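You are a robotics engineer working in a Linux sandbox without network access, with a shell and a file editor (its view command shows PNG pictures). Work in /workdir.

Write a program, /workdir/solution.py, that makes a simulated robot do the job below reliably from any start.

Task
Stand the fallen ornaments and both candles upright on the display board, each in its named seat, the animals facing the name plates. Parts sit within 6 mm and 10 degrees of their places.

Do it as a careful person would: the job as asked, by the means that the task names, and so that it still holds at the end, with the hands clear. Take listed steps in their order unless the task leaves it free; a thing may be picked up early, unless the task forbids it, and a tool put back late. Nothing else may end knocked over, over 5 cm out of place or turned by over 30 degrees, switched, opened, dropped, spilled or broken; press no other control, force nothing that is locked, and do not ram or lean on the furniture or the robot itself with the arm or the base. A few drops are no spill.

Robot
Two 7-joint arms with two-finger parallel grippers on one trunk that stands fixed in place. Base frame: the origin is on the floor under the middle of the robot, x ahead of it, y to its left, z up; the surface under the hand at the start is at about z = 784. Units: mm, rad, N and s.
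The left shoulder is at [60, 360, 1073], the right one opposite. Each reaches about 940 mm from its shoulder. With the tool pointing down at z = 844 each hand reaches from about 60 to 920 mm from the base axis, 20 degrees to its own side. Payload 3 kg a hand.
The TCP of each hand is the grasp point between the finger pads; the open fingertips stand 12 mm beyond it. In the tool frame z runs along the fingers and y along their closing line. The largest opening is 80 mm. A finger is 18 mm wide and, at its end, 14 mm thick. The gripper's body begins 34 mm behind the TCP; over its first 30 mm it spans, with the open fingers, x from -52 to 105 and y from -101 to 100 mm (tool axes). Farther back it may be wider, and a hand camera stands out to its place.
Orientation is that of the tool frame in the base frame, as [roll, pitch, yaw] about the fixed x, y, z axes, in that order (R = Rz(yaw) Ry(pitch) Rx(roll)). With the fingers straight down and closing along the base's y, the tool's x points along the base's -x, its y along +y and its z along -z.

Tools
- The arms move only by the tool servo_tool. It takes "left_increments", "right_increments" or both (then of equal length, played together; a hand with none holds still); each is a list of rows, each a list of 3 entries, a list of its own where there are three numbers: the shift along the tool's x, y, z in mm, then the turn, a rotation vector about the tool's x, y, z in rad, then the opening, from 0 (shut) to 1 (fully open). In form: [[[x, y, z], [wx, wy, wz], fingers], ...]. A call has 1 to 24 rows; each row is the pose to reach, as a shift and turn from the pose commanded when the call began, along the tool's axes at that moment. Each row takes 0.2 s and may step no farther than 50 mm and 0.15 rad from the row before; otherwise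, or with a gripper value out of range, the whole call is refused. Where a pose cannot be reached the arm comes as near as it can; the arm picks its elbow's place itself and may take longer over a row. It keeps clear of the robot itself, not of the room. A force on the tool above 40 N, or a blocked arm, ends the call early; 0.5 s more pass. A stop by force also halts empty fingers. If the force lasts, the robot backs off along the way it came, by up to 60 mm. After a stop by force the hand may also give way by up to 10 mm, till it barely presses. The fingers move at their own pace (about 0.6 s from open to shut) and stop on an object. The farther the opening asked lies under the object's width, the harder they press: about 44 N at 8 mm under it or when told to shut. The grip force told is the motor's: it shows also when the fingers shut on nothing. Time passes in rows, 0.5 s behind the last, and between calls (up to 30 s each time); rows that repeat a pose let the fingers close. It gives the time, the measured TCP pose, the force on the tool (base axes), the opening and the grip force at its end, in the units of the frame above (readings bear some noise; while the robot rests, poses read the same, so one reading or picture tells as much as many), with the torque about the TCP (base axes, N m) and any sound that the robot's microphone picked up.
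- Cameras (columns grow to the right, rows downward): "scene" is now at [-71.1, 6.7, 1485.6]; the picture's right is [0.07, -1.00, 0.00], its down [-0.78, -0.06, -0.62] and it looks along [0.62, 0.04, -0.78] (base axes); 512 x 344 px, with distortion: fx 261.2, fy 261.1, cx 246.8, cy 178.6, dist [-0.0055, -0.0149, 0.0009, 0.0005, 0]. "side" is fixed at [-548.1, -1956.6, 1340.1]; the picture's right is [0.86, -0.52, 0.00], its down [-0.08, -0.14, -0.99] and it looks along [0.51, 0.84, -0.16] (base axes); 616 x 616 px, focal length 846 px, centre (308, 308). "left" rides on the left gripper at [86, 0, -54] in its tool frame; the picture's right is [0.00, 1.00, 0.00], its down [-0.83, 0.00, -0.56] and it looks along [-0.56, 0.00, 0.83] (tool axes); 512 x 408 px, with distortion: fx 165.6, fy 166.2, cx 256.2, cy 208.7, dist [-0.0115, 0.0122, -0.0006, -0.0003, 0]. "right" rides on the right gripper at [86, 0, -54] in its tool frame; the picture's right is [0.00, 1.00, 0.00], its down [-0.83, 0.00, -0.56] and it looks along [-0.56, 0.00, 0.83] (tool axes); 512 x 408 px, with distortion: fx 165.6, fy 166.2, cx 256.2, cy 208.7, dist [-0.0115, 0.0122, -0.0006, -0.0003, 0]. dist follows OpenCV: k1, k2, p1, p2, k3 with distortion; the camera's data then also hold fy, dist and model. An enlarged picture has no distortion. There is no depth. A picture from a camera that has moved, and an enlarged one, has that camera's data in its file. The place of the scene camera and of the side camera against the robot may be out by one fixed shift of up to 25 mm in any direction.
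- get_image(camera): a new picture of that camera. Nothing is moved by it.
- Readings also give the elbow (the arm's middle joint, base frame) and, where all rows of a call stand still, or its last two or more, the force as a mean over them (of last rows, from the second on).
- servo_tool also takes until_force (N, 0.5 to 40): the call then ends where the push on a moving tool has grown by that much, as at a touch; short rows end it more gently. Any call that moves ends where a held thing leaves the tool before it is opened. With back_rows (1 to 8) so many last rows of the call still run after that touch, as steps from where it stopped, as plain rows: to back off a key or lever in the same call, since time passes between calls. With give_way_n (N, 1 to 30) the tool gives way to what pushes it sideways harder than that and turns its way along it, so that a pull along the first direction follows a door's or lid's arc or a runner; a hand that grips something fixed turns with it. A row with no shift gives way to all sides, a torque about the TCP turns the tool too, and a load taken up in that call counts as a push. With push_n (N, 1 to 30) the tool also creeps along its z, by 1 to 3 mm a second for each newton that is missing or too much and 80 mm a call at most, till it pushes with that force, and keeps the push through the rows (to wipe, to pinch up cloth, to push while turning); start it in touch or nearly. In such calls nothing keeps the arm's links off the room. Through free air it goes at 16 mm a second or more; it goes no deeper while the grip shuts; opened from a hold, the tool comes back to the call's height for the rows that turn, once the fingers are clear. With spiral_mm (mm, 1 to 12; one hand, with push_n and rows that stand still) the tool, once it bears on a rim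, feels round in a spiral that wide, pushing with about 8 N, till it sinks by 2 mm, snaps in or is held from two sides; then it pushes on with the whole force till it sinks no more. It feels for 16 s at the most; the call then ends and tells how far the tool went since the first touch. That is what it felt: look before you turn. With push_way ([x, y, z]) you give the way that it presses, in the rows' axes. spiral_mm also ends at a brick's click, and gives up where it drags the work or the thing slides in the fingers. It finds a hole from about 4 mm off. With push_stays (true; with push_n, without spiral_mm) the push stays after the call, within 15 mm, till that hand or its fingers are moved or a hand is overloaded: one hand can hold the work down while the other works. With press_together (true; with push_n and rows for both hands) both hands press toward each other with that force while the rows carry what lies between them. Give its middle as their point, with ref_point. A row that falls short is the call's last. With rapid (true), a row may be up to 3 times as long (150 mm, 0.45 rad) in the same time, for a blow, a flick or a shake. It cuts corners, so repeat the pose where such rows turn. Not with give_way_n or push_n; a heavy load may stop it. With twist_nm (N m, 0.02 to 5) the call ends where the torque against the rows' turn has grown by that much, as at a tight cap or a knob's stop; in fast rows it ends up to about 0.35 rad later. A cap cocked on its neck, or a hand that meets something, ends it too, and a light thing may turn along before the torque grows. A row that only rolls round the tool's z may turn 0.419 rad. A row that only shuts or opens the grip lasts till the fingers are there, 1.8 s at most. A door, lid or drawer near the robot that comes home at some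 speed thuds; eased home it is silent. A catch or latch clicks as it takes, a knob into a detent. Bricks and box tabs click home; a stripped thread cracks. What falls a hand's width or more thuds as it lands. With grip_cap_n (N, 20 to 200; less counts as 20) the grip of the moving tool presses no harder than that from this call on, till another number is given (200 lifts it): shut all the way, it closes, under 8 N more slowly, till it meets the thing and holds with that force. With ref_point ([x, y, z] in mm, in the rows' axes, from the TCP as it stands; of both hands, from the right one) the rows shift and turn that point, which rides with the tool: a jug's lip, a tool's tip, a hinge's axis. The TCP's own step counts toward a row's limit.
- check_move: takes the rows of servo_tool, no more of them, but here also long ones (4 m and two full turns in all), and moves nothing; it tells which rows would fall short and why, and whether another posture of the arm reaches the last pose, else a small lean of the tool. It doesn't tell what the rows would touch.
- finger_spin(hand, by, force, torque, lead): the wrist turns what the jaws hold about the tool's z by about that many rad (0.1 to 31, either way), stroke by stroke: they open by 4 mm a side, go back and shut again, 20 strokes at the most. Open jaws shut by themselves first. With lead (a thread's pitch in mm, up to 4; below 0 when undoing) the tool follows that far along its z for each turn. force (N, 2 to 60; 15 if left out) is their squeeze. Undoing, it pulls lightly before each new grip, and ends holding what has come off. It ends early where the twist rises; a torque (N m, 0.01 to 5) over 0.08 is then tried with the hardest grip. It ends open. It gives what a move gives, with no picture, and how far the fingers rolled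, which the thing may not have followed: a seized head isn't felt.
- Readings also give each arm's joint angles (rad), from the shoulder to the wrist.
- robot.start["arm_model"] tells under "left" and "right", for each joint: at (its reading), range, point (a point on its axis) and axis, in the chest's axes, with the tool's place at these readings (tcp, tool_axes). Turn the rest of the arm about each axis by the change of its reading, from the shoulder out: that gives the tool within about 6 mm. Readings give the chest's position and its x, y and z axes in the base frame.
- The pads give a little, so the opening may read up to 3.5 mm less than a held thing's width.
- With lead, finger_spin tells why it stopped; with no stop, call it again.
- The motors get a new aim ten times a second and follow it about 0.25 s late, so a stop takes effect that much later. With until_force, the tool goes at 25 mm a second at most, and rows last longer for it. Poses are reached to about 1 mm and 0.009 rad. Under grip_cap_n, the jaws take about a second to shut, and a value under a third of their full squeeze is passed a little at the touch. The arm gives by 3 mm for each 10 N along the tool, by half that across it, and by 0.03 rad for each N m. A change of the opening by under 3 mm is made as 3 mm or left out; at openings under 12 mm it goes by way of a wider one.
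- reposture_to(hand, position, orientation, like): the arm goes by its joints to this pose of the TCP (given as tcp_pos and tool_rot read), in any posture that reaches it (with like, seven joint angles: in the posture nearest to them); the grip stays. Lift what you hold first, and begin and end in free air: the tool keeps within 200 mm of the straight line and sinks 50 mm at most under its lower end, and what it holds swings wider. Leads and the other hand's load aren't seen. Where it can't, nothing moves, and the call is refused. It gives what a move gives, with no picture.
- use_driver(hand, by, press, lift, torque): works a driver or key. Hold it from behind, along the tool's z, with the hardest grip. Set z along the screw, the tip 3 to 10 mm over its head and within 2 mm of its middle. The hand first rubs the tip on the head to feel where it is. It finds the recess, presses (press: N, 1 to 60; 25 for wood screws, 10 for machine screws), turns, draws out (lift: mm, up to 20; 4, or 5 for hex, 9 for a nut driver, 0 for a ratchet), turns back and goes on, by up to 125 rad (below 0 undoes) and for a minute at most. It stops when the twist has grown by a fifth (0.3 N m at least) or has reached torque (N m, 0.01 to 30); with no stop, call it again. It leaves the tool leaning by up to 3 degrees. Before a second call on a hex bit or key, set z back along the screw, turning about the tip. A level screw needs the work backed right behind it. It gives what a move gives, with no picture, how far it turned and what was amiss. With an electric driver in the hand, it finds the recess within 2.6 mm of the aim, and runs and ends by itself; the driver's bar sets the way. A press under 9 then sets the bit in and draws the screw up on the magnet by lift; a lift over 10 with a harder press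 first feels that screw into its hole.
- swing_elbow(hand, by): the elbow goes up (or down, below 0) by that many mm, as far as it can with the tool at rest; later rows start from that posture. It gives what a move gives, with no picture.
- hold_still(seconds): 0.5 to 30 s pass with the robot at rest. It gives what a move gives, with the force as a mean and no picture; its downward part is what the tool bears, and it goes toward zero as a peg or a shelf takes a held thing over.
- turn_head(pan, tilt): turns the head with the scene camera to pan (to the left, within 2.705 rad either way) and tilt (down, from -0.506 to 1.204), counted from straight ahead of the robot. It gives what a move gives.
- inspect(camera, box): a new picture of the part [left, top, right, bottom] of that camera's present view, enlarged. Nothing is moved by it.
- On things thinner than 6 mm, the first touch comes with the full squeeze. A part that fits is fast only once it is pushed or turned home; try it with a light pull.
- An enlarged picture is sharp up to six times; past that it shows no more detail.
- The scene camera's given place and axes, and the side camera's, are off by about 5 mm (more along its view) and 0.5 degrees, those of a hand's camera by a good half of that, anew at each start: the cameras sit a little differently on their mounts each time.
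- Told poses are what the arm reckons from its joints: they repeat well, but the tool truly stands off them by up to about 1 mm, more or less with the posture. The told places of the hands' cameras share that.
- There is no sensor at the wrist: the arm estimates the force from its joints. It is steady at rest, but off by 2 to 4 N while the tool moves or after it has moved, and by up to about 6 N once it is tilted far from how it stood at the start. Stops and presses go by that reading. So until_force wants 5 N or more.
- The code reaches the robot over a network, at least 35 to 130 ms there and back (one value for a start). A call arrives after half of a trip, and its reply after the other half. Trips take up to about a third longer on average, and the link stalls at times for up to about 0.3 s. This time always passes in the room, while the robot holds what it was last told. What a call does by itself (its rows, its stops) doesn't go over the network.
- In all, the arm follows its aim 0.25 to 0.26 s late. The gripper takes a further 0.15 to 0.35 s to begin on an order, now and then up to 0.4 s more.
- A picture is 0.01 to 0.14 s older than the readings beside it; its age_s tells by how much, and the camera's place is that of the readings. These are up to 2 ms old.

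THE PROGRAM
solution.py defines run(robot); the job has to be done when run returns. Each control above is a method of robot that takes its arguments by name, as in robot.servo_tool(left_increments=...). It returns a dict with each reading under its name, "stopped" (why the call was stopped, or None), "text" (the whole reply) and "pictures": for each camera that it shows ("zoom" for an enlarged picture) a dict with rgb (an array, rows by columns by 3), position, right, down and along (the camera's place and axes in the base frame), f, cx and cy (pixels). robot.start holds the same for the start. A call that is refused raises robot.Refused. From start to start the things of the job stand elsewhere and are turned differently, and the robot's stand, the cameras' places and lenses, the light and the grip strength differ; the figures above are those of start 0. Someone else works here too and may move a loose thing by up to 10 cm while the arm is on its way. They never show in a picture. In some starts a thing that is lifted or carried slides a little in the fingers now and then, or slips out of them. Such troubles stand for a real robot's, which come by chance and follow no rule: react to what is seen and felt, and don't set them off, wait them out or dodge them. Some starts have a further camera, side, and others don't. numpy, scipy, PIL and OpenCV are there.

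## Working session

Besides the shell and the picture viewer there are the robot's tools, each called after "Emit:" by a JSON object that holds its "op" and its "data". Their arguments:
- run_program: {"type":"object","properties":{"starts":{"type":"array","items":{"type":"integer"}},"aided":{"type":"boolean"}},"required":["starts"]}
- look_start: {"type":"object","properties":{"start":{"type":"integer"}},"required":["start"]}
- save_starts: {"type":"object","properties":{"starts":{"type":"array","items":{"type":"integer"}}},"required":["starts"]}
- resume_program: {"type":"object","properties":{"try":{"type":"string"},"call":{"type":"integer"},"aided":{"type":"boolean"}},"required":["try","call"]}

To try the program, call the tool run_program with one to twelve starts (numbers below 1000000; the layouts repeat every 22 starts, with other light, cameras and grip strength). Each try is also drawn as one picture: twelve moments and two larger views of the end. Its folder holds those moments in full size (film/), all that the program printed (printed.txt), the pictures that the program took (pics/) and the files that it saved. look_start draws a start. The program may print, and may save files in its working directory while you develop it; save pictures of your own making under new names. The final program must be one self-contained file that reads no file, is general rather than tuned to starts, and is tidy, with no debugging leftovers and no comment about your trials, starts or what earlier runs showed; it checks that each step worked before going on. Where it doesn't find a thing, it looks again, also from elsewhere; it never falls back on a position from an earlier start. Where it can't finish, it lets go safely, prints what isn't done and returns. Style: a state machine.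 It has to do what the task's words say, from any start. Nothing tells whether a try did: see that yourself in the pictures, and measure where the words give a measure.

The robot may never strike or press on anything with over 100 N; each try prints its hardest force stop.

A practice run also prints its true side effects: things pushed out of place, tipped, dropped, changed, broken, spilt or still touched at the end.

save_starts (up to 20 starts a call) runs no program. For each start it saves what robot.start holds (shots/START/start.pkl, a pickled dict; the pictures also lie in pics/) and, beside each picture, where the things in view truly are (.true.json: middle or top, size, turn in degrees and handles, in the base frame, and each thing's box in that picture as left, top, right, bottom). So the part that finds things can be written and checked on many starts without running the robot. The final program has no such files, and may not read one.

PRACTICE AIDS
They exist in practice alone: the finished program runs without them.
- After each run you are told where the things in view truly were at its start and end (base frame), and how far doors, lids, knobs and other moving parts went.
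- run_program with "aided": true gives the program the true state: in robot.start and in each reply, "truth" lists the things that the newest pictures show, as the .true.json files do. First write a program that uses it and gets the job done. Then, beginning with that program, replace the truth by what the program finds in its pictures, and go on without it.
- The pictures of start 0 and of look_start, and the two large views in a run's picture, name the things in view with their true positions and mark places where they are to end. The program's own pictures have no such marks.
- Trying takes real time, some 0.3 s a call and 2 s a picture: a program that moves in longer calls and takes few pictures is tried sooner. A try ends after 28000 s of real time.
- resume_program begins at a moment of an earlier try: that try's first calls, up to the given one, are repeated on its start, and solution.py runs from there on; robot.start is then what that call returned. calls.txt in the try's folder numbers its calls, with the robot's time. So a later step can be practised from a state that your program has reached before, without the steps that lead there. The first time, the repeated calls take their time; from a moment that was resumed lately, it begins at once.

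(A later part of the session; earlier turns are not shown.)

Emit:
{"op": "run_program", "data": {"starts": [3,5,0,14,7,12,1,4], "aided": true}}

```text
start 3: the program ran to its end; ended at 307 s after 182 calls; force stops 0; side effects: none; picture: runs/051_start3/film.png
truly, at the start (base frame, mm): room spray bottle middle [679.0, 190.0, 806.0], turned -85.0 degrees; toy panda middle [677.0, 75.0, 807.0], turned -2.0 degrees; toy rhino middle [677.0, -43.0, 809.0], turned -171.0 degrees; gold candle middle [833.0, 207.0, 809.0], turned -86.0 degrees; gold candle middle [809.0, 63.0, 815.0], turned -107.0 degrees; toy lion middle [677.0, 302.0, 803.0], turned 6.0 degrees; toy tiger middle [852.0, -46.0, 801.0], turned 165.0 degrees; artificial flower pot middle [763.0, -225.0, 877.0], turned -104.0 degrees; display board middle [518.0, 65.0, 792.0], turned -90.0 degrees; lighter trigger middle [472.0, 893.0, 794.0], slid to -0.0 (shut 0.0, open 7.0); candle snuffer middle [537.0, 709.0, 802.0], turned -88.0 degrees; gas lighter middle [475.0, 863.0, 794.0], turned -90.0 degrees
truly, at the end (base frame, mm): room spray bottle middle [679.0, 190.0, 806.0], turned -85.0 degrees; toy panda middle [677.0, 75.0, 807.0], turned -2.0 degrees; toy rhino middle [677.0, -43.0, 809.0], turned -171.0 degrees; gold candle middle [529.0, 24.0, 826.0], turned -123.0 degrees; gold candle middle [809.0, 63.0, 815.0], turned -107.0 degrees; toy lion middle [677.0, 302.0, 803.0], turned 6.0 degrees; toy tiger middle [852.0, -46.0, 801.0], turned 165.0 degrees; artificial flower pot middle [763.0, -225.0, 877.0], turned -104.0 degrees
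truly, parts that move: lighter trigger slides from 0 (shut) to 7 (open) mm: -0 at the start, -0 to -0 on the way, -0 at the end; air freshener lid turns from 0 (shut) to 92 (open) degrees: -0 at the start, -0 to -0 on the way, -0 at the end; air freshener lid catch slides from 0 (shut) to 4 (open) mm: -0 at the start, -0 to -0 on the way, -0 at the end; spray button slides from 0 (shut) to 2 (open) mm: -0 at the start, -0 to -0 on the way, -0 at the end; socket switch turns from -6 (shut) to 6 (open) degrees: -6 at the start, -6 to -6 on the way, -6 at the end; air freshener switch slides from 0 (shut) to 14 (open) mm: 0 at the start, 0 to 0 on the way, 0 at the end; small spray bottle trigger turns from 0 (shut) to 20 (open) degrees: -0 at the start, -0 to -0 on the way, -0 at the end
the candle stands in its seat
Not done: panda, rhino, lion, spray, candle, tiger, pot

start 5: the program ran to its end; ended at 442 s after 259 calls; force stops 0; side effects: none; picture: runs/051_start5/film.png
truly, at the start (base frame, mm): room spray bottle middle [677.0, 185.0, 806.0], turned -84.0 degrees; toy panda middle [677.0, 70.0, 807.0], turned -1.0 degrees; toy rhino middle [678.0, -48.0, 809.0], turned -171.0 degrees; gold candle middle [841.0, 238.0, 809.0], turned -116.0 degrees; gold candle middle [798.0, 65.0, 815.0], turned -94.0 degrees; toy lion middle [674.0, 297.0, 803.0], turned 6.0 degrees; toy tiger middle [869.0, -29.0, 801.0], turned 165.0 degrees; artificial flower pot middle [763.0, -225.0, 877.0], turned -104.0 degrees; lighter trigger middle [472.0, 893.0, 794.0], slid to -0.0 (shut 0.0, open 7.0); candle snuffer middle [537.0, 708.0, 802.0], turned -88.0 degrees; gas lighter middle [475.0, 862.0, 794.0], turned -90.0 degrees; display board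 middle [518.0, 65.0, 792.0], turned -90.0 degrees
truly, at the end (base frame, mm): room spray bottle middle [677.0, 185.0, 806.0], turned -84.0 degrees; toy panda middle [677.0, 70.0, 807.0], turned -1.0 degrees; toy rhino middle [678.0, -48.0, 809.0], turned -171.0 degrees; gold candle middle [529.0, 23.0, 826.0], turned -17.0 degrees; gold candle middle [798.0, 65.0, 815.0], turned -94.0 degrees; toy lion middle [674.0, 297.0, 803.0], turned 6.0 degrees; toy tiger middle [869.0, -29.0, 801.0], turned 165.0 degrees; artificial flower pot middle [763.0, -225.0, 877.0], turned -104.0 degrees
truly, parts that move: lighter trigger slides from 0 (shut) to 7 (open) mm: -0 at the start, -0 to -0 on the way, -0 at the end; air freshener lid turns from 0 (shut) to 92 (open) degrees: -0 at the start, -0 to -0 on the way, -0 at the end; socket switch turns from -6 (shut) to 6 (open) degrees: -6 at the start, -6 to -6 on the way, -6 at the end; small spray bottle trigger turns from 0 (shut) to 20 (open) degrees: -0 at the start, -0 to -0 on the way, -0 at the end
the candle stands in its seat
Not done: panda, rhino, lion, spray, candle, tiger, pot

start 0: the program ran to its end; ended at 212 s after 118 calls; force stops 0; side effects: none; picture: runs/051_start0/film.png
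truly, at the start (base frame, mm): room spray bottle middle [678.0, 117.0, 806.0], turned -84.0 degrees; toy panda middle [678.0, 1.0, 807.0], turned -1.0 degrees; toy rhino middle [680.0, -116.0, 809.0], turned -170.0 degrees; gold candle middle [834.0, 128.0, 809.0], turned -79.0 degrees; gold candle middle [795.0, -38.0, 815.0], turned -87.0 degrees; toy lion middle [674.0, 228.0, 803.0], turned 7.0 degrees; toy tiger middle [858.0, -136.0, 801.0], turned 158.0 degrees; artificial flower pot middle [763.0, -325.0, 877.0], turned -104.0 degrees; lighter trigger middle [472.0, 793.0, 794.0], slid to -0.0 (shut 0.0, open 7.0); gas lighter middle [475.0, 762.0, 794.0], turned -90.0 degrees; candle snuffer middle [537.0, 608.0, 802.0], turned -88.0 degrees; display board middle [518.0, -35.0, 792.0], turned -90.0 degrees; sponge middle [615.0, 760.0, 800.0]
truly, at the end (base frame, mm): room spray bottle middle [678.0, 117.0, 806.0], turned -84.0 degrees; toy panda middle [678.0, 1.0, 807.0], turned -1.0 degrees; toy rhino middle [680.0, -116.0, 809.0], turned -170.0 degrees; gold candle middle [896.0, 159.0, 809.0], turned -79.0 degrees; gold candle middle [795.0, -38.0, 815.0], turned -87.0 degrees; toy lion middle [674.0, 228.0, 803.0], turned 7.0 degrees; toy tiger middle [858.0, -136.0, 801.0], turned 158.0 degrees; artificial flower pot middle [763.0, -325.0, 877.0], turned -104.0 degrees; candle snuffer middle [537.0, 608.0, 802.0], turned -88.0 degrees
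truly, parts that move: lighter trigger slides from 0 (shut) to 7 (open) mm: -0 at the start, -0 to -0 on the way, -0 at the end; air freshener lid turns from 0 (shut) to 92 (open) degrees: -0 at the start, -0 to -0 on the way, -0 at the end; socket switch turns from -6 (shut) to 6 (open) degrees: -6 at the start, -6 to -6 on the way, -6 at the end; small spray bottle trigger turns from 0 (shut) to 20 (open) degrees: -0 at the start, -0 to -0 on the way, -0 at the end
Not done: panda, rhino, lion, spray, candle, candle, tiger, pot

start 14: the program ran to its end; ended at 355 s after 216 calls; force stops 0; side effects: none; picture: runs/051_start14/film.png
truly, at the start (base frame, mm): room spray bottle middle [679.0, 197.0, 806.0], turned -86.0 degrees; toy panda middle [675.0, 82.0, 807.0], turned -3.0 degrees; toy rhino middle [672.0, -35.0, 809.0], turned -173.0 degrees; gold candle middle [815.0, 262.0, 809.0], turned -74.0 degrees; gold candle middle [817.0, 109.0, 815.0], turned -73.0 degrees; toy lion middle [679.0, 309.0, 803.0], turned 5.0 degrees; toy tiger middle [864.0, -30.0, 801.0], turned 154.0 degrees; artificial flower pot middle [763.0, -225.0, 877.0], turned -104.0 degrees; lighter trigger middle [472.0, 893.0, 794.0], slid to -0.0 (shut 0.0, open 7.0); candle snuffer middle [537.0, 708.0, 802.0], turned -88.0 degrees; gas lighter middle [475.0, 862.0, 794.0], turned -90.0 degrees; display board middle [518.0, 65.0, 792.0], turned -90.0 degrees
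truly, at the end (base frame, mm): room spray bottle middle [679.0, 197.0, 806.0], turned -86.0 degrees; toy panda middle [675.0, 82.0, 807.0], turned -3.0 degrees; toy rhino middle [672.0, -35.0, 809.0], turned -173.0 degrees; gold candle middle [529.0, 23.0, 826.0], turned -15.0 degrees; gold candle middle [817.0, 109.0, 815.0], turned -73.0 degrees; toy lion middle [679.0, 309.0, 803.0], turned 5.0 degrees; toy tiger middle [864.0, -30.0, 801.0], turned 154.0 degrees; artificial flower pot middle [763.0, -225.0, 877.0], turned -104.0 degrees
truly, parts that move: lighter trigger slides from 0 (shut) to 7 (open) mm: -0 at the start, -0 to -0 on the way, -0 at the end; air freshener lid turns from 0 (shut) to 92 (open) degrees: -0 at the start, -0 to -0 on the way, -0 at the end; socket switch turns from -6 (shut) to 6 (open) degrees: -6 at the start, -6 to -6 on the way, -6 at the end
the candle stands in its seat
Not done: panda, rhino, lion, spray, candle, tiger, pot

start 7: the program ran to its end; ended at 669 s after 367 calls; force stops 3, the hardest at 40 N; side effects: none; picture: runs/051_start7/film.png
truly, at the start (base frame, mm): room spray bottle middle [678.0, 211.0, 806.0], turned -84.0 degrees; toy panda middle [678.0, 95.0, 807.0], turned -1.0 degrees; toy rhino middle [680.0, -22.0, 809.0], turned -170.0 degrees; gold candle middle [812.0, 201.0, 809.0], turned -95.0 degrees; gold candle middle [821.0, 89.0, 815.0], turned -62.0 degrees; toy lion middle [674.0, 322.0, 803.0], turned 7.0 degrees; toy tiger middle [855.0, -26.0, 801.0], turned 148.0 degrees; artificial flower pot middle [763.0, -225.0, 877.0], turned -104.0 degrees; lighter trigger middle [472.0, 893.0, 794.0], slid to -0.0 (shut 0.0, open 7.0); candle snuffer middle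 [537.0, 708.0, 802.0], turned -88.0 degrees; gas lighter middle [475.0, 862.0, 794.0], turned -90.0 degrees; display board middle [518.0, 65.0, 792.0], turned -90.0 degrees
truly, at the end (base frame, mm): room spray bottle middle [529.0, 354.0, 849.0], turned 90.0 degrees; toy panda middle [678.0, 95.0, 807.0], turned -1.0 degrees; toy rhino middle [680.0, -22.0, 809.0], turned -170.0 degrees; gold candle middle [529.0, 22.0, 826.0], turned -54.0 degrees; gold candle middle [529.0, 105.0, 826.0], turned 148.0 degrees; toy lion middle [674.0, 322.0, 803.0], turned 7.0 degrees; toy tiger middle [855.0, -26.0, 801.0], turned 148.0 degrees; artificial flower pot middle [763.0, -225.0, 877.0], turned -104.0 degrees
truly, parts that move: lighter trigger slides from 0 (shut) to 7 (open) mm: -0 at the start, -0 to -0 on the way, -0 at the end; air freshener lid turns from 0 (shut) to 92 (open) degrees: -0 at the start, -0 to -0 on the way, -0 at the end; socket switch turns from -6 (shut) to 6 (open) degrees: -6 at the start, -6 to -6 on the way, -6 at the end; small spray bottle trigger turns from 0 (shut) to 20 (open) degrees: -0 at the start, -0 to -0 on the way, -0 at the end
the candle stands in its seat
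the candle stands in its seat
the spray stands in its seat
Not done: panda, rhino, lion, tiger, pot

start 12: the program ran to its end; ended at 721 s after 411 calls; force stops 0; side effects: none; picture: runs/051_start12/film.png
truly, at the start (base frame, mm): room spray bottle middle [674.0, 41.0, 806.0], turned -85.0 degrees; toy panda middle [672.0, -75.0, 807.0], turned -2.0 degrees; toy rhino middle [671.0, -192.0, 809.0], turned -172.0 degrees; gold candle middle [813.0, 4.0, 809.0], turned -55.0 degrees; gold candle middle [792.0, -79.0, 815.0], turned -85.0 degrees; toy lion middle [672.0, 152.0, 803.0], turned 6.0 degrees; toy tiger middle [863.0, -181.0, 801.0], turned 155.0 degrees; artificial flower pot middle [763.0, -375.0, 877.0], turned -104.0 degrees; air freshener lid catch middle [867.0, 165.0, 992.0], slid to -0.0 (shut 0.0, open 4.0); spray button middle [885.0, 165.0, 996.0], slid to -0.0 (shut 0.0, open 2.0); air freshener lid middle [857.0, 164.0, 892.0], turned to -0.0 degrees (shut 0.0, open 92.0); air freshener middle [877.0, 165.0, 890.0], turned -89.0 degrees; refill can middle [881.0, 164.0, 867.0], turned -82.0 degrees; flat tray middle [672.0, -20.0, 788.0], turned -90.0 degrees; display board middle [518.0, -85.0, 792.0], turned -90.0 degrees
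truly, at the end (base frame, mm): room spray bottle middle [529.0, 205.0, 849.0], turned 90.0 degrees; toy panda middle [672.0, -75.0, 807.0], turned -2.0 degrees; toy rhino middle [671.0, -192.0, 809.0], turned -172.0 degrees; gold candle middle [529.0, -44.0, 826.0], turned 4.0 degrees; gold candle middle [529.0, -127.0, 826.0], turned -99.0 degrees; toy lion middle [672.0, 152.0, 803.0], turned 6.0 degrees; toy tiger middle [863.0, -181.0, 801.0], turned 155.0 degrees; artificial flower pot middle [763.0, -375.0, 877.0], turned -104.0 degrees; candle snuffer middle [537.0, 558.0, 802.0], turned -88.0 degrees
truly, parts that move: air freshener lid catch slides from 0 (shut) to 4 (open) mm: -0 at the start, -0 to -0 on the way, -0 at the end; spray button slides from 0 (shut) to 2 (open) mm: -0 at the start, -0 to -0 on the way, -0 at the end; air freshener lid turns from 0 (shut) to 92 (open) degrees: -0 at the start, -0 to -0 on the way, -0 at the end; socket switch turns from -6 (shut) to 6 (open) degrees: -6 at the start, -6 to -6 on the way, -6 at the end; air freshener switch slides from 0 (shut) to 14 (open) mm: 0 at the start, 0 to 0 on the way, 0 at the end
place: the candle met something on its way down
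the candle stands in its seat
the candle stands in its seat
the spray stands in its seat
Not done: panda, rhino, lion, tiger, pot

start 1: the program ran to its end; ended at 669 s after 396 calls; force stops 0; side effects: none; picture: runs/051_start1/film.png
truly, at the start (base frame, mm): room spray bottle middle [673.0, 214.0, 806.0], turned -86.0 degrees; toy panda middle [670.0, 99.0, 807.0], turned -3.0 degrees; toy rhino middle [668.0, -19.0, 809.0], turned -172.0 degrees; gold candle middle [840.0, 207.0, 809.0], turned -89.0 degrees; gold candle middle [813.0, 97.0, 815.0], turned -61.0 degrees; toy lion middle [673.0, 326.0, 803.0], turned 5.0 degrees; toy tiger middle [852.0, -15.0, 801.0], turned 171.0 degrees; artificial flower pot middle [763.0, -225.0, 877.0], turned -104.0 degrees; display board middle [518.0, 65.0, 792.0], turned -90.0 degrees; lighter trigger middle [472.0, 893.0, 794.0], slid to -0.0 (shut 0.0, open 7.0); gas lighter middle [475.0, 862.0, 794.0], turned -90.0 degrees; candle snuffer middle [537.0, 708.0, 802.0], turned -88.0 degrees; top desk drawer middle [389.0, 816.0, 647.0], slid to 0.0 (shut 0.0, open 360.0); flat tray middle [671.0, 153.0, 788.0], turned -91.0 degrees
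truly, at the end (base frame, mm): room spray bottle middle [673.0, 214.0, 806.0], turned -86.0 degrees; toy panda middle [670.0, 99.0, 807.0], turned -3.0 degrees; toy rhino middle [668.0, -19.0, 809.0], turned -172.0 degrees; gold candle middle [528.0, 23.0, 826.0], turned 66.0 degrees; gold candle middle [529.0, 106.0, 826.0], turned -61.0 degrees; toy lion middle [673.0, 326.0, 803.0], turned 5.0 degrees; toy tiger middle [520.0, -134.0, 825.0], turned -180.0 degrees; artificial flower pot middle [763.0, -225.0, 877.0], turned -104.0 degrees
truly, parts that move: lighter trigger slides from 0 (shut) to 7 (open) mm: -0 at the start, -0 to -0 on the way, -0 at the end; top desk drawer slides from 0 (shut) to 360 (open) mm: 0 at the start, 0 to 0 on the way, 0 at the end; air freshener lid turns from 0 (shut) to 92 (open) degrees: -0 at the start, -0 to -0 on the way, -0 at the end; air freshener lid catch slides from 0 (shut) to 4 (open) mm: -0 at the start, -0 to -0 on the way, -0 at the end; socket switch turns from -6 (shut) to 6 (open) degrees: -6 at the start, -6 to -6 on the way, -6 at the end; spray button slides from 0 (shut) to 2 (open) mm: -0 at the start, -0 to -0 on the way, -0 at the end; air freshener switch slides from 0 (shut) to 14 (open) mm: 0 at the start, 0 to 0 on the way, 0 at the end; small spray bottle trigger turns from 0 (shut) to 20 (open) degrees: -0 at the start, -0 to -0 on the way, -0 at the end
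the candle stands in its seat
the candle stands in its seat
the tiger stands in its seat
Not done: panda, rhino, lion, spray, pot

start 4: the program ran to its end; ended at 511 s after 299 calls; force stops 0; side effects: none; picture: runs/051_start4/film.png
truly, at the start (base frame, mm): room spray bottle middle [675.0, 187.0, 806.0], turned -84.0 degrees; toy panda middle [675.0, 72.0, 807.0], turned -1.0 degrees; toy rhino middle [677.0, -45.0, 809.0], turned -170.0 degrees; gold candle middle [823.0, 206.0, 809.0], turned -110.0 degrees; gold candle middle [830.0, 116.0, 815.0], turned -69.0 degrees; toy lion middle [671.0, 299.0, 803.0], turned 7.0 degrees; toy tiger middle [862.0, -24.0, 801.0], turned 156.0 degrees; artificial flower pot middle [763.0, -225.0, 877.0], turned -104.0 degrees; display board middle [518.0, 65.0, 792.0], turned -90.0 degrees; flat tray middle [674.0, 126.0, 788.0], turned -89.0 degrees; lighter trigger middle [472.0, 893.0, 794.0], slid to -0.0 (shut 0.0, open 7.0); candle snuffer middle [537.0, 708.0, 802.0], turned -88.0 degrees; gas lighter middle [475.0, 862.0, 794.0], turned -90.0 degrees
truly, at the end (base frame, mm): room spray bottle middle [675.0, 187.0, 806.0], turned -84.0 degrees; toy panda middle [516.0, 272.0, 823.0], turned 180.0 degrees; toy rhino middle [677.0, -45.0, 809.0], turned -170.0 degrees; gold candle middle [529.0, 23.0, 826.0], turned -144.0 degrees; gold candle middle [528.0, 107.0, 826.0], turned -69.0 degrees; toy lion middle [671.0, 299.0, 803.0], turned 7.0 degrees; toy tiger middle [862.0, -24.0, 801.0], turned 156.0 degrees; artificial flower pot middle [763.0, -225.0, 877.0], turned -104.0 degrees
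truly, parts that move: lighter trigger slides from 0 (shut) to 7 (open) mm: -0 at the start, -0 to -0 on the way, -0 at the end; air freshener lid turns from 0 (shut) to 92 (open) degrees: -0 at the start, -0 to -0 on the way, -0 at the end; socket switch turns from -6 (shut) to 6 (open) degrees: -6 at the start, -6 to -6 on the way, -6 at the end; small spray bottle trigger turns from 0 (shut) to 20 (open) degrees: -0 at the start, -0 to -0 on the way, -0 at the end; air freshener lid catch slides from 0 (shut) to 4 (open) mm: -0 at the start, -0 to -0 on the way, -0 at the end; spray button slides from 0 (shut) to 2 (open) mm: -0 at the start, -0 to -0 on the way, -0 at the end
the candle stands in its seat
the candle stands in its seat
the panda stands in its seat
Not done: rhino, lion, spray, tiger, pot
```

```bash
cd /workdir && for k in 3 5 0 14 7 12 1 4; do echo == $k; cut -c1-170 runs/051_start$k/log.txt | awk '/PUSH/{p=1} p' | grep "^PUSH\|plan \|TROUBLE\|^drag" | grep -v "^drag" | tail -9; done; echo; grep -n -B7 -A3 "above 40\|over 40\|stop .*force on the tool [^c]" runs/051_start7/log.txt | cut -c1-220 | head -70
```

```text
== 3
PUSH [833. 206. 808.] [802. 203. 806. -87.   1. -85.] 66.0
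PUSH [890. 224. 808.] [859. 221. 808. -89.   1. -85.] 7.0
PUSH done; can be gripped: False
   plan candle left drag cost 1.2 [868. 222. 851. 130.   0. 135.] None
   plan candle left drag cost 0.8 [877. 230. 850. 130.   0. 135.] None
   plan candle left pass cost 12.2 [ 824.  195.  807. -176.   -0.  -88.] at [ 0.  0. 31.] lean 90 w 60
   plan candle left pass_on cost 3.1 [ 405.    7.  880. -140.    0. -180.] at [ 0.  2. 49.] lean 40 w 51
   plan candle right place cost 1.6 [530.  23. 844. 180. -40. 150.] None
== 5
PUSH done; can be gripped: False
   plan candle left drag cost 1.2 [881. 239. 844. 180. -60.  30.] None
   plan candle left drag cost 1.0 [883. 229. 845. 180. -60.  30.] None
   plan candle left drag cost 0.7 [874. 234. 845. 180. -40.  30.] None
   plan candle left shift cost 5.0 [854. 232. 810. 170. -30.  57.] at [ 0. -3. 31.] lean 100 w 66
   plan candle left pass cost 8.5 [ 838.  202.  809. -180.   30.  144.] at [ 0. -3. 30.] lean 120 w 50
   plan candle left pass_on cost 1.6 [385.   9. 916. 180.  35.  90.] at [ 0.  0. 46.] lean 0 w 50
   plan candle left pass_on cost 1.9 [ 384.    9.  914. -173.   34.  102.] at [ 0.  0. 50.] lean 10 w 51
   plan candle right place cost 0.6 [ 530.   22.  844. -180.   10.  -60.] None
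== 0
PUSH [835. 130. 807.] [805. 124. 808. -91.   0. -78.] 69.0
PUSH [888. 154. 809.] [857. 148. 809. -90.   0. -79.] 11.0
PUSH [897. 159. 809.] [866. 154. 809. -90.  -0. -79.] 1.0
PUSH done; can be gripped: False
== 14
PUSH [876. 281. 807.] [846. 272. 807. -90.   0. -73.] 32.0
PUSH [883. 261. 805.] [852. 253. 806. -91.   0. -76.] 11.0
PUSH [883. 257. 806.] [853. 249. 806. -91.   0. -76.] 7.0
PUSH done; can be gripped: True
   plan candle left shift cost 6.3 [ 881.  255.  808. -180.  -39.   29.] at [ 1. -2. 29.] lean 128 w 56
   plan candle left pass cost 8.0 [ 870.  225.  810. -180.   29. -159.] at [ 0. -3. 30.] lean 120 w 50
   plan candle left pass_on cost 2.2 [ 384.    8.  916. -172.   37.  103.] at [-0. -0. 47.] lean 10 w 50
   plan candle left pass_on cost 1.5 [385.  11. 914. 180.  32.  90.] at [ 0.  0. 54.] lean 0 w 51
   plan candle right place cost 0.3 [ 529.   23.  849. -180.    0.  150.] None
== 7
   TROUBLE stopped in row 10 (left hand): the force on the tool passed its limit at 40 N (the readings are from after the stop); the commanded pose is now the measured on
PUSH trouble stopped in row 10 (left hand): the force on the tool passed its limit at 40 N (the readings are from after the stop); the commanded pose is now the measured 
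PUSH [809. 130. 801.] [755. 139. 801.  90.  -2.  80.] 84.0
PUSH [862. 143. 804.] [809. 152. 804.  91.  -1.  81.] 29.0
PUSH [888. 149. 804.] [835. 158. 805.  91.  -1.  80.] 2.0
PUSH done; can be gripped: True
   plan spray left pass cost 10.5 [878. 151. 807. 179.  29. 170.] at [ 0. -3. 44.] lean 120 w 36
   plan spray left pass_on cost 4.2 [393.  11. 918. 157.  22.  41.] at [ 0. -0. 73.] lean 40 w 36
   plan spray right place cost 2.7 [ 530.  355.  868. -180.   40.  -90.] None
== 12
PUSH [801.  -1. 802.] [ 752.   22.  802.  -90.    2. -114.] 94.0
PUSH [850.  28. 803.] [ 800.   49.  805.  -91.   -1. -113.] 37.0
PUSH [878.  49. 803.] [ 830.   72.  805.  -91.   -0. -115.] 2.0
PUSH done; can be gripped: False
   plan spray left drag cost 1.1 [855.  60. 841. 140.   0. 105.] None
   plan spray left drag cost 0.4 [831.  24. 838. 155.   0.  90.] None
   plan spray left pass cost 10.2 [808.  -1. 805. 175.  20. 153.] at [ 0. -3. 45.] lean 110 w 36
   plan spray left pass_on cost 2.8 [397.   7. 908. 180.  55.  30.] at [ 0.  0. 76.] lean 0 w 36
   plan spray right place cost 1.2 [ 528.  205.  871. -180.    0.  -90.] None
== 1
PUSH [861. 151. 798.] [865. 121. 797.  87.   0. 172.] 64.0
PUSH [864. 200. 798.] [869. 169. 796.  87.   1. 173.] 16.0
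PUSH [860. 197. 799.] [865. 167. 798.  87.   0. 174.] 18.0
PUSH [860. 197. 799.] [865. 167. 798.  87.   0. 173.] 19.0
PUSH done; can be gripped: True
   plan tiger left shift cost 4.7 [ 809.  218.  802. -177.  -20.   -9.] at [63.  3. 43.] lean 90 w 30
   plan tiger left pass cost 9.0 [824. 137. 801. 177.  11. 171.] at [32.  3. 29.] lean 90 w 58
   plan tiger left pass_on cost 1.5 [410.   5. 920. 160.   0.   0.] at [-20.  -0.  36.] lean 0 w 32
   plan tiger right place cost -0.0 [ 548. -135.  829. -180.    0.  180.] None
== 4
PUSH [809. 129. 801.] [ 796.  102.  807. -103.   -2.   -1.] 97.0
PUSH [854. 169. 801.] [ 840.  143.  807. -103.   -3.   -1.] 37.0
PUSH [888. 187. 803.] [ 873.  161.  812. -113.   -8.   -1.] 4.0
PUSH done; can be gripped: True
   plan panda left pass cost 14.6 [ 856.  183.  803. -177.   17.  180.] at [-18.  -3.  23.] lean 110 w 52
   plan panda left pass_on cost 3.2 [382.  17. 973. 142. -20.  76.] at [19.  0. 32.] lean 20 w 35
   plan panda right place cost 1.8 [ 509.  273.  826. -180.  -20.    0.] None

101-survey spray call 208 view 75 t 373 real 622
102-   panda [680.  95. 807.]; rhino [683. -23. 808.]; lion [679. 323. 801.]; spray [808. 131. 804.]; candle SEAT; candle SEAT; tiger [857. -27. 803.]; pot [ 658. -157.  818.]
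103-   locate spray [80, 79] [0.91 0.54] moved [2.4  3.48] err[ 0.2 -0.4 -0.4] tilt 91/90 yaw 80/-99.0
104-PUSH [807. 131. 802.] [754. 140. 802.  91.  -2.  80.] 85.0
105-   tool left [ 0.17 -0.04 -0.98] [0.26 0.97 0.  ]
106-drag spray call 220 view 81 t 390 real 657
107-      line 224 False [806.1 130.3 848.8] [0.1 0.1 1. ] [0.2, -1.1, -0.8]
108:      stop 225 servo_tool left stopped in row 10 (left hand): the force on the tool passed its limit  [805.7 130.2 835.2] [-0.1 -0.6  0. ]
109-   TROUBLE stopped in row 10 (left hand): the force on the tool passed its limit at 40 N (the readings are from after the stop); the commanded pose is now the measured one
110-PUSH trouble stopped in row 10 (left hand): the force on the tool passed its limit at 40 N (the readings are from after the stop); the commanded pose is now the measured one
111-recover spray call 225 view 81 t 406 real 669
--
114-   locate spray [83, 82] [0.9  0.53] moved [1.78 0.23] err[ 0.2 -0.9 -0.7] tilt 91/90 yaw 80/-99.0
115-PUSH [808. 132. 801.] [755. 141. 802.  91.  -2.  80.] 84.0
116-   tool left [ 0.17 -0.04 -0.98] [0.26 0.97 0.  ]
117-drag spray call 236 view 84 t 424 real 692
118-      line 240 False [807.3 132.  847.1] [ 0.4  0.4 -0.4] [0.0, 0.2, 0.4]
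119-      stop 241 servo_tool left stopped in row 11 (left hand): the force on the tool changed by as muc [807.4 131.5 834. ] [ 0.2 -0.4  1.2]
120-      line 241 True [807.4 131.5 834. ] [ 0.5 -0.1 11.5] [0.2, -0.4, 1.2]
121:      stop 242 servo_tool left stopped in row 3 (left hand): the force on the tool passed its limit a [806.  131.5 834.3] [-0.2 -1.2  1.5]
122-   TROUBLE stopped in row 3 (left hand): the force on the tool passed its limit at 40 N (the readings are from after the stop); the commanded pose is now the measured one
123-PUSH trouble stopped in row 3 (left hand): the force on the tool passed its limit at 40 N (the readings are from after the stop); the commanded pose is now the measured one
124-recover spray call 242 view 84 t 440 real 706
125-survey spray call 244 view 84 t 444 real 709
126-   panda [680.  95. 807.]; rhino [683. -23. 808.]; lion [679. 323. 801.]; spray [808. 132. 801.]; candle SEAT; candle SEAT; tiger [857. -27. 803.]; pot [ 658. -157.  818.]
127-   locate spray [86, 85] [0.91 0.53] moved [1.5  0.13] err[-0.1 -0.4 -0.7] tilt 91/90 yaw 80/-99.0
128-PUSH [808. 131. 801.] [755. 140. 802.  91.  -2.  80.] 84.0
129-   tool left [ 0.17 -0.04 -0.98] [0.26 0.97 0.  ]
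130-drag spray call 253 view 87 t 458 real 729
131-      line 257 False [806.5 130.6 848.1] [-0.2  0.4  0.6] [-0.2, -0.2, 1.0]
132:      stop 258 servo_tool left stopped in row 10 (left hand): the force on the tool passed its limit  [806.5 130.7 834.2] [ 0.2 -1.   1. ]
133-   TROUBLE stopped in row 10 (left hand): the force on the tool passed its limit at 40 N (the readings are from after the stop); the commanded pose is now the measured one
134-PUSH trouble stopped in row 10 (left hand): the force on the tool passed its limit at 40 N (the readings are from after the stop); the commanded pose is now the measured one
135-recover spray call 258 view 87 t 475 real 741
```

```bash
cd /workdir && for k in 3 5 12; do echo == $k; cut -c1-170 runs/051_start$k/log.txt | awk '/PUSH done/{p=1} p' | grep "line\|locate\|plan .* drag" | head -24; done; cat > dev/w2.py <<'E'
d=load_rec('051_start0'); c=cell_at(d,len(d['views'])-1,0)
t=max([t for t in c.things if t.name=='candle'],key=lambda t:t.centre[0]); print(t.centre,t.pose[:3,2],c.freshener[:3,3],c.room[:3,3])
print(freeing_pulls(c,t)[:5])
tools=fingertip_poses(t); o=c.obstacles(without=t)
g=clearance(o,tools[:,None],0); e=clearance(c.obstacles(),shifted(tools,Z*6)[:,None],0)
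for k in np.argsort(-g)[:8]:
    T=tools[k]; print(g[k].round(1),e[k].round(1),'z',T[:3,2],'y',T[:3,1],'x',T[:3,0],T[:3,3].round(),[np.isfinite(h.arm.postures(T[None])[1]).any() for h in c.hands.values()])
    for pull in freeing_pulls(c,t)[:5]:
        print('      ',[o.hand_gap(shifted(T,s)[None],0)[0].round() for s in (Z * HOVER + pull / 2, pull, pull / 2, Z * 15, 0 * Z)],end='')
    print()
r=plan_drag(c,t); print(r and (r.goal,r.cost))
E
tools/run.sh dev/w2.py | sed 's/np.float64//g'
```

```text
== 3
   locate candle [35, 34] [0.89 0.58] moved [0.35 0.02] err[ 1.2  0.5 -0.2] tilt 89/89 yaw -85/-86.0
   plan candle left drag cost 1.2 [868. 222. 851. 130.   0. 135.] None
      line 89 False [867.5 221.8 866.5] [-0.4  0.3  0.2] [-1.2, -0.3, -0.3]
      line 90 True [868.  220.8 852.1] [ 0.1 -0.7 10.8] [0.3, -0.3, 0.5]
      line 91 True [867.9 220.4 852.1] [ 0.  -1.1 10.8] [-0.4, 1.4, 0.8]
      line 92 False [867.8 220.6 852. ] [-0.1  0.2  2.4] [-2.5, 0.8, 6.9]
      line 93 False [816.  190.9 849.6] [ 0.2  0.3 -2.4] [-0.1, 0.3, 1.5]
      line 94 False [841.8 207.1 895.6] [-0.1  0.6 -0.7] [-0.9, 2.1, -0.2]
   locate candle [40, 39] [0.95 0.54] moved [4.62 1.45] err[ 2.3  2.1 -1.9] tilt 90/89 yaw -86/-88.0
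   plan candle left drag cost 0.8 [877. 230. 850. 130.   0. 135.] None
      line 110 False [876.8 230.1 865.5] [-0.1  0.2  0.1] [-1.0, 1.1, 0.4]
      line 111 True [876.6 229.3 852.9] [-0.3 -0.6 12.5] [0.6, 1.1, -0.3]
      line 112 True [876.6 229.3 853. ] [-0.3 -0.6 12.6] [0.5, 2.1, 1.6]
      line 113 False [876.6 229.1 852.9] [ 0.  -0.2  2.4] [-0.6, 2.3, 4.5]
      line 114 False [825.5 200.4 853. ] [0.9 1.3 0.1] [3.0, 2.1, 5.6]
      line 115 False [850.  214.3 893.2] [-0.9 -0.6 -2.2] [-0.3, 1.5, -0.5]
   locate candle [43, 42] [0.9  0.44] moved [6.82 4.29] err[ 0.  -2.1 -1.4] tilt 86/89 yaw -88/-88.0
   locate candle [44, 43, 42] [0.9  0.84 0.53] moved [1.92 2.5 ] err[ 0.6 -1.2  0.2] tilt 89/89 yaw -88/-88.0
   locate candle [54, 55] [0.89 0.7 ] moved [0.86 0.48] err[-0.1 -0.4 -0.2] tilt 0/0 yaw -120/-123.0
== 5
   locate candle [37, 36] [0.88 0.43] moved [0.48 0.04] err[ 3.1 -0.3 -3.3] tilt 90/89 yaw -116/-116.0
   plan candle left drag cost 1.2 [881. 239. 844. 180. -60.  30.] None
      line 111 False [881.1 239.6 859.2] [0.2 1.  0.1] [-1.1, -3.3, -2.3]
      line 112 True [881.2 239.6 847.9] [ 0.3  1.  13.8] [-1.4, -4.4, -1.9]
      line 113 True [880.9 238.7 847.5] [ 0.   0.1 13.4] [-1.2, -4.5, -1.7]
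      line 114 False [880.8 238.3 847.5] [-0.1 -0.4  2.5] [-2.7, -4.0, 3.2]
      line 115 False [820.5 239.2 844.9] [-0.3  0.9 -2.6] [0.3, -2.7, -1.4]
      line 116 False [850.6 239.  889.3] [-0.3  0.4  0.2] [0.7, -3.3, -2.0]
   locate candle [42, 41] [0.89 0.45] moved [3.99 1.18] err[ 1.8 -0.7 -2.5] tilt 90/89 yaw -119/-119.0
   plan candle left drag cost 1.0 [883. 229. 845. 180. -60.  30.] None
      line 132 False [882.7 229.7 860.7] [-0.7  0.2  0.5] [-0.5, -3.1, -0.7]
      line 133 True [884.  229.7 848. ] [ 0.6  0.2 12.8] [0.0, -1.3, 0.4]
      line 134 True [883.9 228.8 847.9] [ 0.5 -0.7 12.7] [1.6, -1.6, -0.7]
      line 135 False [883.1 228.6 847.9] [-0.8 -0.2  2.5] [0.8, -1.8, 5.1]
      line 136 False [823.3 229.3 845. ] [ 0.2  0.7 -2.9] [1.7, -3.6, 0.3]
      line 137 False [853.1 230.1 890.1] [-0.3  0.6 -0.1] [0.3, -2.9, -1.3]
   locate candle [47, 46] [0.9  0.42] moved [5.49 2.35] err[ 1.7 -1.3 -3.7] tilt 90/89 yaw -124/-123.0
   plan candle left drag cost 0.7 [874. 234. 845. 180. -40.  30.] None
      line 154 False [874.4 234.1 860. ] [ 0.6 -0.3 -0.2] [-0.7, -1.6, -1.1]
      line 155 True [874.7 234.  849.4] [ 0.9 -0.4 14.2] [-0.4, -2.3, -0.2]
      line 156 True [874.1 234.4 849.1] [ 0.3 -0.  13.9] [-0.2, -2.7, 0.2]
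      line 157 False [874.  234.4 849.1] [-0.1  0.   2.5] [-2.0, -2.0, 4.8]
      line 158 False [822.2 204.1 846.2] [ 0.2 -0.3 -2.9] [1.7, -2.1, -1.6]
      line 159 False [848.1 220.1 890.1] [ 0.3  0.7 -0.1] [-0.9, -2.8, -0.6]
== 12
   locate spray [90, 89] [0.93 0.36] moved [2.6  1.24] err[-2.3 -0.8  2.2] tilt 91/90 yaw -114/-115.0
   plan spray left drag cost 1.1 [855.  60. 841. 140.   0. 105.] None
      line 305 False [856.1  60.7 856.3] [0.7 0.4 0.7] [-2.5, -0.4, 0.1]
      line 306 True [855.8  59.9 837.9] [ 0.4 -0.4  7.3] [-4.0, 1.3, 4.5]
      line 307 True [855.4  59.3 837.8] [-0.  -1.   7.2] [-2.0, 0.2, 2.4]
      line 308 False [855.4  59.7 837.6] [0.  0.4 2.3] [-2.1, -0.2, 5.6]
      line 309 False [804.5  31.  837.6] [1.1 1.3 0. ] [-0.1, 2.3, 3.8]
      line 311 False [830.2  45.3 885.7] [0.8 0.  0.1] [-1.3, 0.2, 0.0]
   locate spray [93, 92] [0.9  0.64] moved [2.84 2.31] err[-1.3  1.6  1.8] tilt 91/90 yaw -115/-115.0
   plan spray left drag cost 0.4 [831.  24. 838. 155.   0.  90.] None
      line 326 False [831.3  23.9 852.9] [ 0.1 -0.1 -0.6] [-1.4, 1.0, 0.5]
      line 327 True [831.8  23.6 836.5] [ 0.6 -0.4  8. ] [-1.4, 0.5, 2.1]
      line 328 True [831.2  23.2 836.6] [ 0.  -0.8  8.1] [-2.2, 1.0, 1.5]
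      line 329 False [831.3  23.2 836.4] [0.1 0.  2.3] [-3.2, 1.5, 5.3]
      line 330 False [816.2  -2.2 836.5] [-0.1  0.6  0.1] [-1.6, 2.5, 4.2]
      line 332 False [824.5  12.  883.5] [0.8 1.  0. ] [-1.2, 0.6, 0.0]
   locate spray [96, 95] [0.92 0.59] moved [2.02 2.77] err[ 0.4  1.2 -0. ] tilt 90/90 yaw -115/-115.0
   locate spray [97, 96, 95] [0.78 0.85 0.62] moved [1.32 4.38] err[-0.5  0.7  0.7] tilt 91/90 yaw -115/-115.0
   locate spray [107, 108] [0.9  0.43] moved [4.55 1.33] err[ 1.4 -1.8  2.8] tilt 0/0 yaw 89/90.0
[897.05 159.4  809.42] [ 0.98  0.19 -0.  ] [818.38 227.94 783.49] [518.09 -35.23 800.43]
[[-30.   -51.96   0.  ]
 [-51.96 -30.     0.  ]
 [-25.98 -15.     0.  ]
 [-15.   -25.98   0.  ]]
11.5 4.1 z [ 0.38  0.66 -0.64] y [0.32 0.56 0.77] x [-0.87  0.5  -0.  ] [875. 155. 852.] [np.False_, np.False_]
       [(28.0), (-17.0), (1.0), (11.0), (11.0)]       [(13.0), (7.0), (7.0), (11.0), (11.0)]       [(15.0), (7.0), (9.0), (11.0), (11.0)]       [(23.0), (1.0), (13.0), (11.0), (11.0)]
7.6 4.0 z [ 0.2   0.74 -0.64] y [0.17 0.62 0.77] x [-0.97  0.26 -0.  ] [875. 155. 852.] [np.False_, np.False_]
       [(23.0), (-18.0), (1.0), (7.0), (8.0)]       [(9.0), (-8.0), (4.0), (7.0), (8.0)]       [(10.0), (4.0), (5.0), (7.0), (8.0)]       [(17.0), (1.0), (13.0), (7.0), (8.0)]
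4.0 3.3 z [ 0.38  0.66 -0.64] y [0.32 0.56 0.77] x [-0.87  0.5  -0.  ] [886. 157. 853.] [np.False_, np.False_]
       [(23.0), (-14.0), (6.0), (4.0), (4.0)]       [(18.0), (1.0), (11.0), (4.0), (4.0)]       [(16.0), (11.0), (14.0), (4.0), (4.0)]       [(15.0), (6.0), (14.0), (4.0), (4.0)]
3.8 2.8 z [ 0.54  0.54 -0.64] y [-0.45 -0.45 -0.77] x [ 0.71 -0.71  0.  ] [875. 155. 852.] [np.True_, np.False_]
       [(22.0), (13.0), (13.0), (3.0), (4.0)]       [(19.0), (13.0), (12.0), (3.0), (4.0)]       [(10.0), (12.0), (12.0), (3.0), (4.0)]       [(14.0), (13.0), (13.0), (3.0), (4.0)]
2.5 1.6 z [ 0.17  0.62 -0.77] y [0.2  0.74 0.64] x [-0.97  0.26 -0.  ] [876. 158. 852.] [np.False_, np.False_]
       [(8.0), (-1.0), (5.0), (1.0), (2.0)]       [(-6.0), (-6.0), (-10.0), (1.0), (2.0)]       [(-1.0), (-10.0), (-4.0), (1.0), (2.0)]       [(7.0), (5.0), (3.0), (1.0), (2.0)]
2.1 2.1 z [ 0.    0.77 -0.64] y [-0.    0.64  0.77] x [-1.  0. -0.] [875. 155. 852.] [np.False_, np.False_]
       [(17.0), (-2.0), (13.0), (2.0), (2.0)]       [(9.0), (-9.0), (5.0), (2.0), (2.0)]       [(7.0), (5.0), (2.0), (2.0), (2.0)]       [(10.0), (13.0), (10.0), (2.0), (2.0)]
0.6 0.1 z [ 0.32  0.56 -0.77] y [0.38 0.66 0.64] x [-0.87  0.5  -0.  ] [877. 158. 852.] [np.False_, np.False_]
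       [(20.0), (-2.0), (16.0), (1.0), (1.0)]       [(5.0), (-2.0), (1.0), (1.0), (1.0)]       [(9.0), (1.0), (6.0), (1.0), (1.0)]       [(15.0), (16.0), (13.0), (1.0), (1.0)]
-1.2 -1.2 z [ 0.2   0.74 -0.64] y [0.17 0.62 0.77] x [-0.97  0.26 -0.  ] [886. 157. 853.] [np.False_, np.False_]
       [(14.0), (-14.0), (6.0), (-1.0), (-1.0)]       [(13.0), (-4.0), (8.0), (-1.0), (-1.0)]       [(12.0), (8.0), (10.0), (-1.0), (-1.0)]       [(6.0), (6.0), (6.0), (-1.0), (-1.0)]
None
```

```bash
cd /workdir && grep -n -B9 -A12 "met something on its way down" runs/051_start12/log.txt | cut -c1-230
```

```text
15-   grip off [-0.3 -0.7 -0.3 -0.2 -0.1 -0. ] force [-1.3, 0.6, -0.3]
16-   grip 50.4 50.2 33.0 [-1.6, 0.3, -0.5]
17-lift candle call 74 view 33 t 142 real 261
18-route candle call 75 view 33 t 144 real 264
19-   plan candle right place cost 0.2 [ 528. -127.  835. -180.    0.  -60.] None
20-place candle call 75 view 33 t 144 real 264
21-   watch (np.float64(5.1), array([126., 219.,  70.])) 0.4s
22-   load candle [34, 35] [0.53 0.43] moved [ 1.3 -0.5 -0.8  0.5  0.9  0. ] err[-0.6  1.  26.5] tilt 1/1 yaw 30/-100.0 w 50.5 3.2s
23-      stop 85 servo_tool right stopped in row 6 (right hand): the force on the tool changed by as muc [ 528.6 -126.6  859.7] [-0.1 -0.6  0.9]
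24:   TROUBLE the candle met something on its way down
25-recover candle call 85 view 36 t 162 real 305
26-lift candle call 89 view 36 t 169 real 317
27-route candle call 89 view 36 t 169 real 317
28-   plan candle right place cost 0.0 [ 527. -126.  834.  179.    1.  -60.] None
29-place candle call 89 view 36 t 169 real 317
30-   watch (np.float64(5.1), array([127., 218.,  71.])) 0.5s
31-   load candle [37, 38] [0.69 0.51] moved [ 1.1  0.4 15.1 -0.7  0.8  0. ] err[-0.4  0.5 10.9] tilt 1/0 yaw 30/-99.0 w 50.5 3.3s
32-lift candle call 101 view 39 t 188 real 355
33-route candle call 101 view 39 t 188 real 355
34-   plan candle right place cost 0.1 [ 527. -125.  849. -180.    2.  -60.] None
35-place candle call 101 view 39 t 188 real 356
36-   watch (np.float64(4.8), array([195., 161.,  55.])) 0.4s
```

```bash
cd /workdir && PYTHONPATH=tools python3 - <<'E'
from sub import *
sub('src/70_plans.py','np.outer((0, 11, -11, 22, -22), lengthwise)','np.outer((0, 8, -8, 16, -16), lengthwise)')
sub('src/70_plans.py','(10, 25, 40, 50, 60, 70), range(0, 360, 90))','(10, 25, 40, 47, 54, 62, 70), range(0, 360, 90))')
sub('src/70_plans.py','thing.centre[:2], axis=1) / 40','thing.centre[:2], axis=1) / 15')
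sub('src/70_plans.py','pull / 2, Z * 15, 0 * Z)','pull / 2, Z * 8, 0 * Z)')
sub('src/80_skills.py','''    if hand.line(shifted(reach.goal, Z * 15), 6, PULL_N) or hand.feel(shifted(reach.goal, -Z * 10), 2) < 1.5:
''','''    if hand.line(shifted(reach.goal, Z * 9), 4, TOUCH_N) or hand.feel(shifted(reach.goal, -Z * 9), 0.8) < 1.5:
''')
sub('src/70_plans.py','pull / 2, Z * 8, 0 * Z)','pull / 2, Z * 9, 0 * Z)')
sub('src/90_job.py','(due, DRAG, 4)','(due, DRAG, 5)')
sub('dev/push.py',"14:('candle',(),[(885,250)]),","14:('candle',(),[(892,235)]),9:('candle',(),[(892,215)]),21:('candle',(),[(890,235)]),")
sub('dev/push.py',"[(800,130),(890,150)]","[(800,130),(885,215)]")
E
sed -n '/^def fingertip_poses/,$p' src/70_plans.py; tools/build.sh dev/record.py dev/trace.py dev/push.py
```

```text
def fingertip_poses(thing):
    """Tool poses that rest the lowest edge of the shut fingertips on top of a thing, near its middle."""
    balls = thing.balls
    lengthwise = np.linalg.svd(balls[:, :2] - balls[:, :2].mean(0), full_matrices=False)[2][0]
    spots = apply(thing.pose, thing.shape.grips[0][0])[:2] + np.outer((0, 8, -8, 16, -16), lengthwise)
    domes = balls[:, 3] ** 2 - np.maximum(0, cdist(spots, balls[:, :2]) - 6) ** 2
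    heights = np.where(domes > 0, balls[:, 2] + np.sqrt(np.abs(domes)), 0).max(1)
    attitudes = itertools.product(range(0, 360, 15), (10, 25, 40, 47, 54, 62, 70), range(0, 360, 90))
    tools = np.array([hanging((0, 0, 0), yaw, lean) @ pose(turn(Z, roll)) for yaw, lean, roll in attitudes])
    corners = apply(tools, [(x, y, FINGERTIP) for x in (-9, 9) for y in (-14, 14)])
    tools[:, :3, 3] = [-tip[np.argsort(tip[:, 2])[:2]].mean(0) for tip in corners]
    return np.vstack([shifted(tools, (*spot, height)) for spot, height in zip(spots, heights)])


def freeing_pulls(cell, thing):
    """Shifts along the table that give a hand more room over the thing, the best first. They keep it off the loose tray."""
    others = Obstacles([(cell.room, *box) for box in FURNITURE[1:]], cell.screens(thing))
    tray, least = Obstacles([(cell.room, *TRAY_BOX)], []), min(5, others.ball_gap(thing.balls[None])[0])
    pulls = np.array([turn(Z, yaw) @ X * length for length in DRAG_LENGTHS for yaw in range(0, 360, 30)])
    overhead = others.ball_gap(np.array([[(*(thing.centre + pull + Z * 110), 0)] for pull in (0 * X, *pulls)]))
    costs = crowding(overhead[1:] - overhead[0], 12, max(DRAG_LENGTHS))
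    for part in (0.3, 0.6, 1):
        places = np.array([shifted(thing.pose, pull * part) for pull in pulls])
        balls = move_balls(places, thing.shape.balls)
        costs += edge_costs(cell, thing.shape, places) + np.where((others.ball_gap(balls) < least) | (tray.ball_gap(balls) < 0), np.inf, 0)
    return pulls[np.argsort(costs)[:np.isfinite(costs).sum()]]


def plan_drag(cell, thing):
    """A reach that sets the fingertips on a thing that cannot be gripped where it lies, to draw it to the reach's place."""
    obstacles, tools = cell.obstacles(without=thing), fingertip_poses(thing)
    tools = tools[(clearance(obstacles, tools[:, None], 0) > 3) & (clearance(cell.obstacles(), shifted(tools, Z * 6)[:, None], 0) > 1)]
    for pull in freeing_pulls(cell, thing)[:4] if len(tools) and not plan_pick(cell, thing, ("clear",)) else ():
        ways = np.stack([shifted(tools, shift) for shift in (Z * HOVER + pull / 2, pull, pull / 2, Z * 9, 0 * Z)], 1)
        costs = crowding(clearance(obstacles, ways, 0), 3, 15) + np.linalg.norm(tools[:, :2, 3] - thing.centre[:2], axis=1) / 15
        found = [next(reaches(hand, ways, costs, cell.obstacles(hand, parked=True)), None) for hand in cell.hands.values()]
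        if any(found):
            reach = min(filter(None, found), key=lambda one: one.cost)
            reach.place = shifted(thing.pose, pull)
            return reach
    return None
2935 /workdir/solution.py
```

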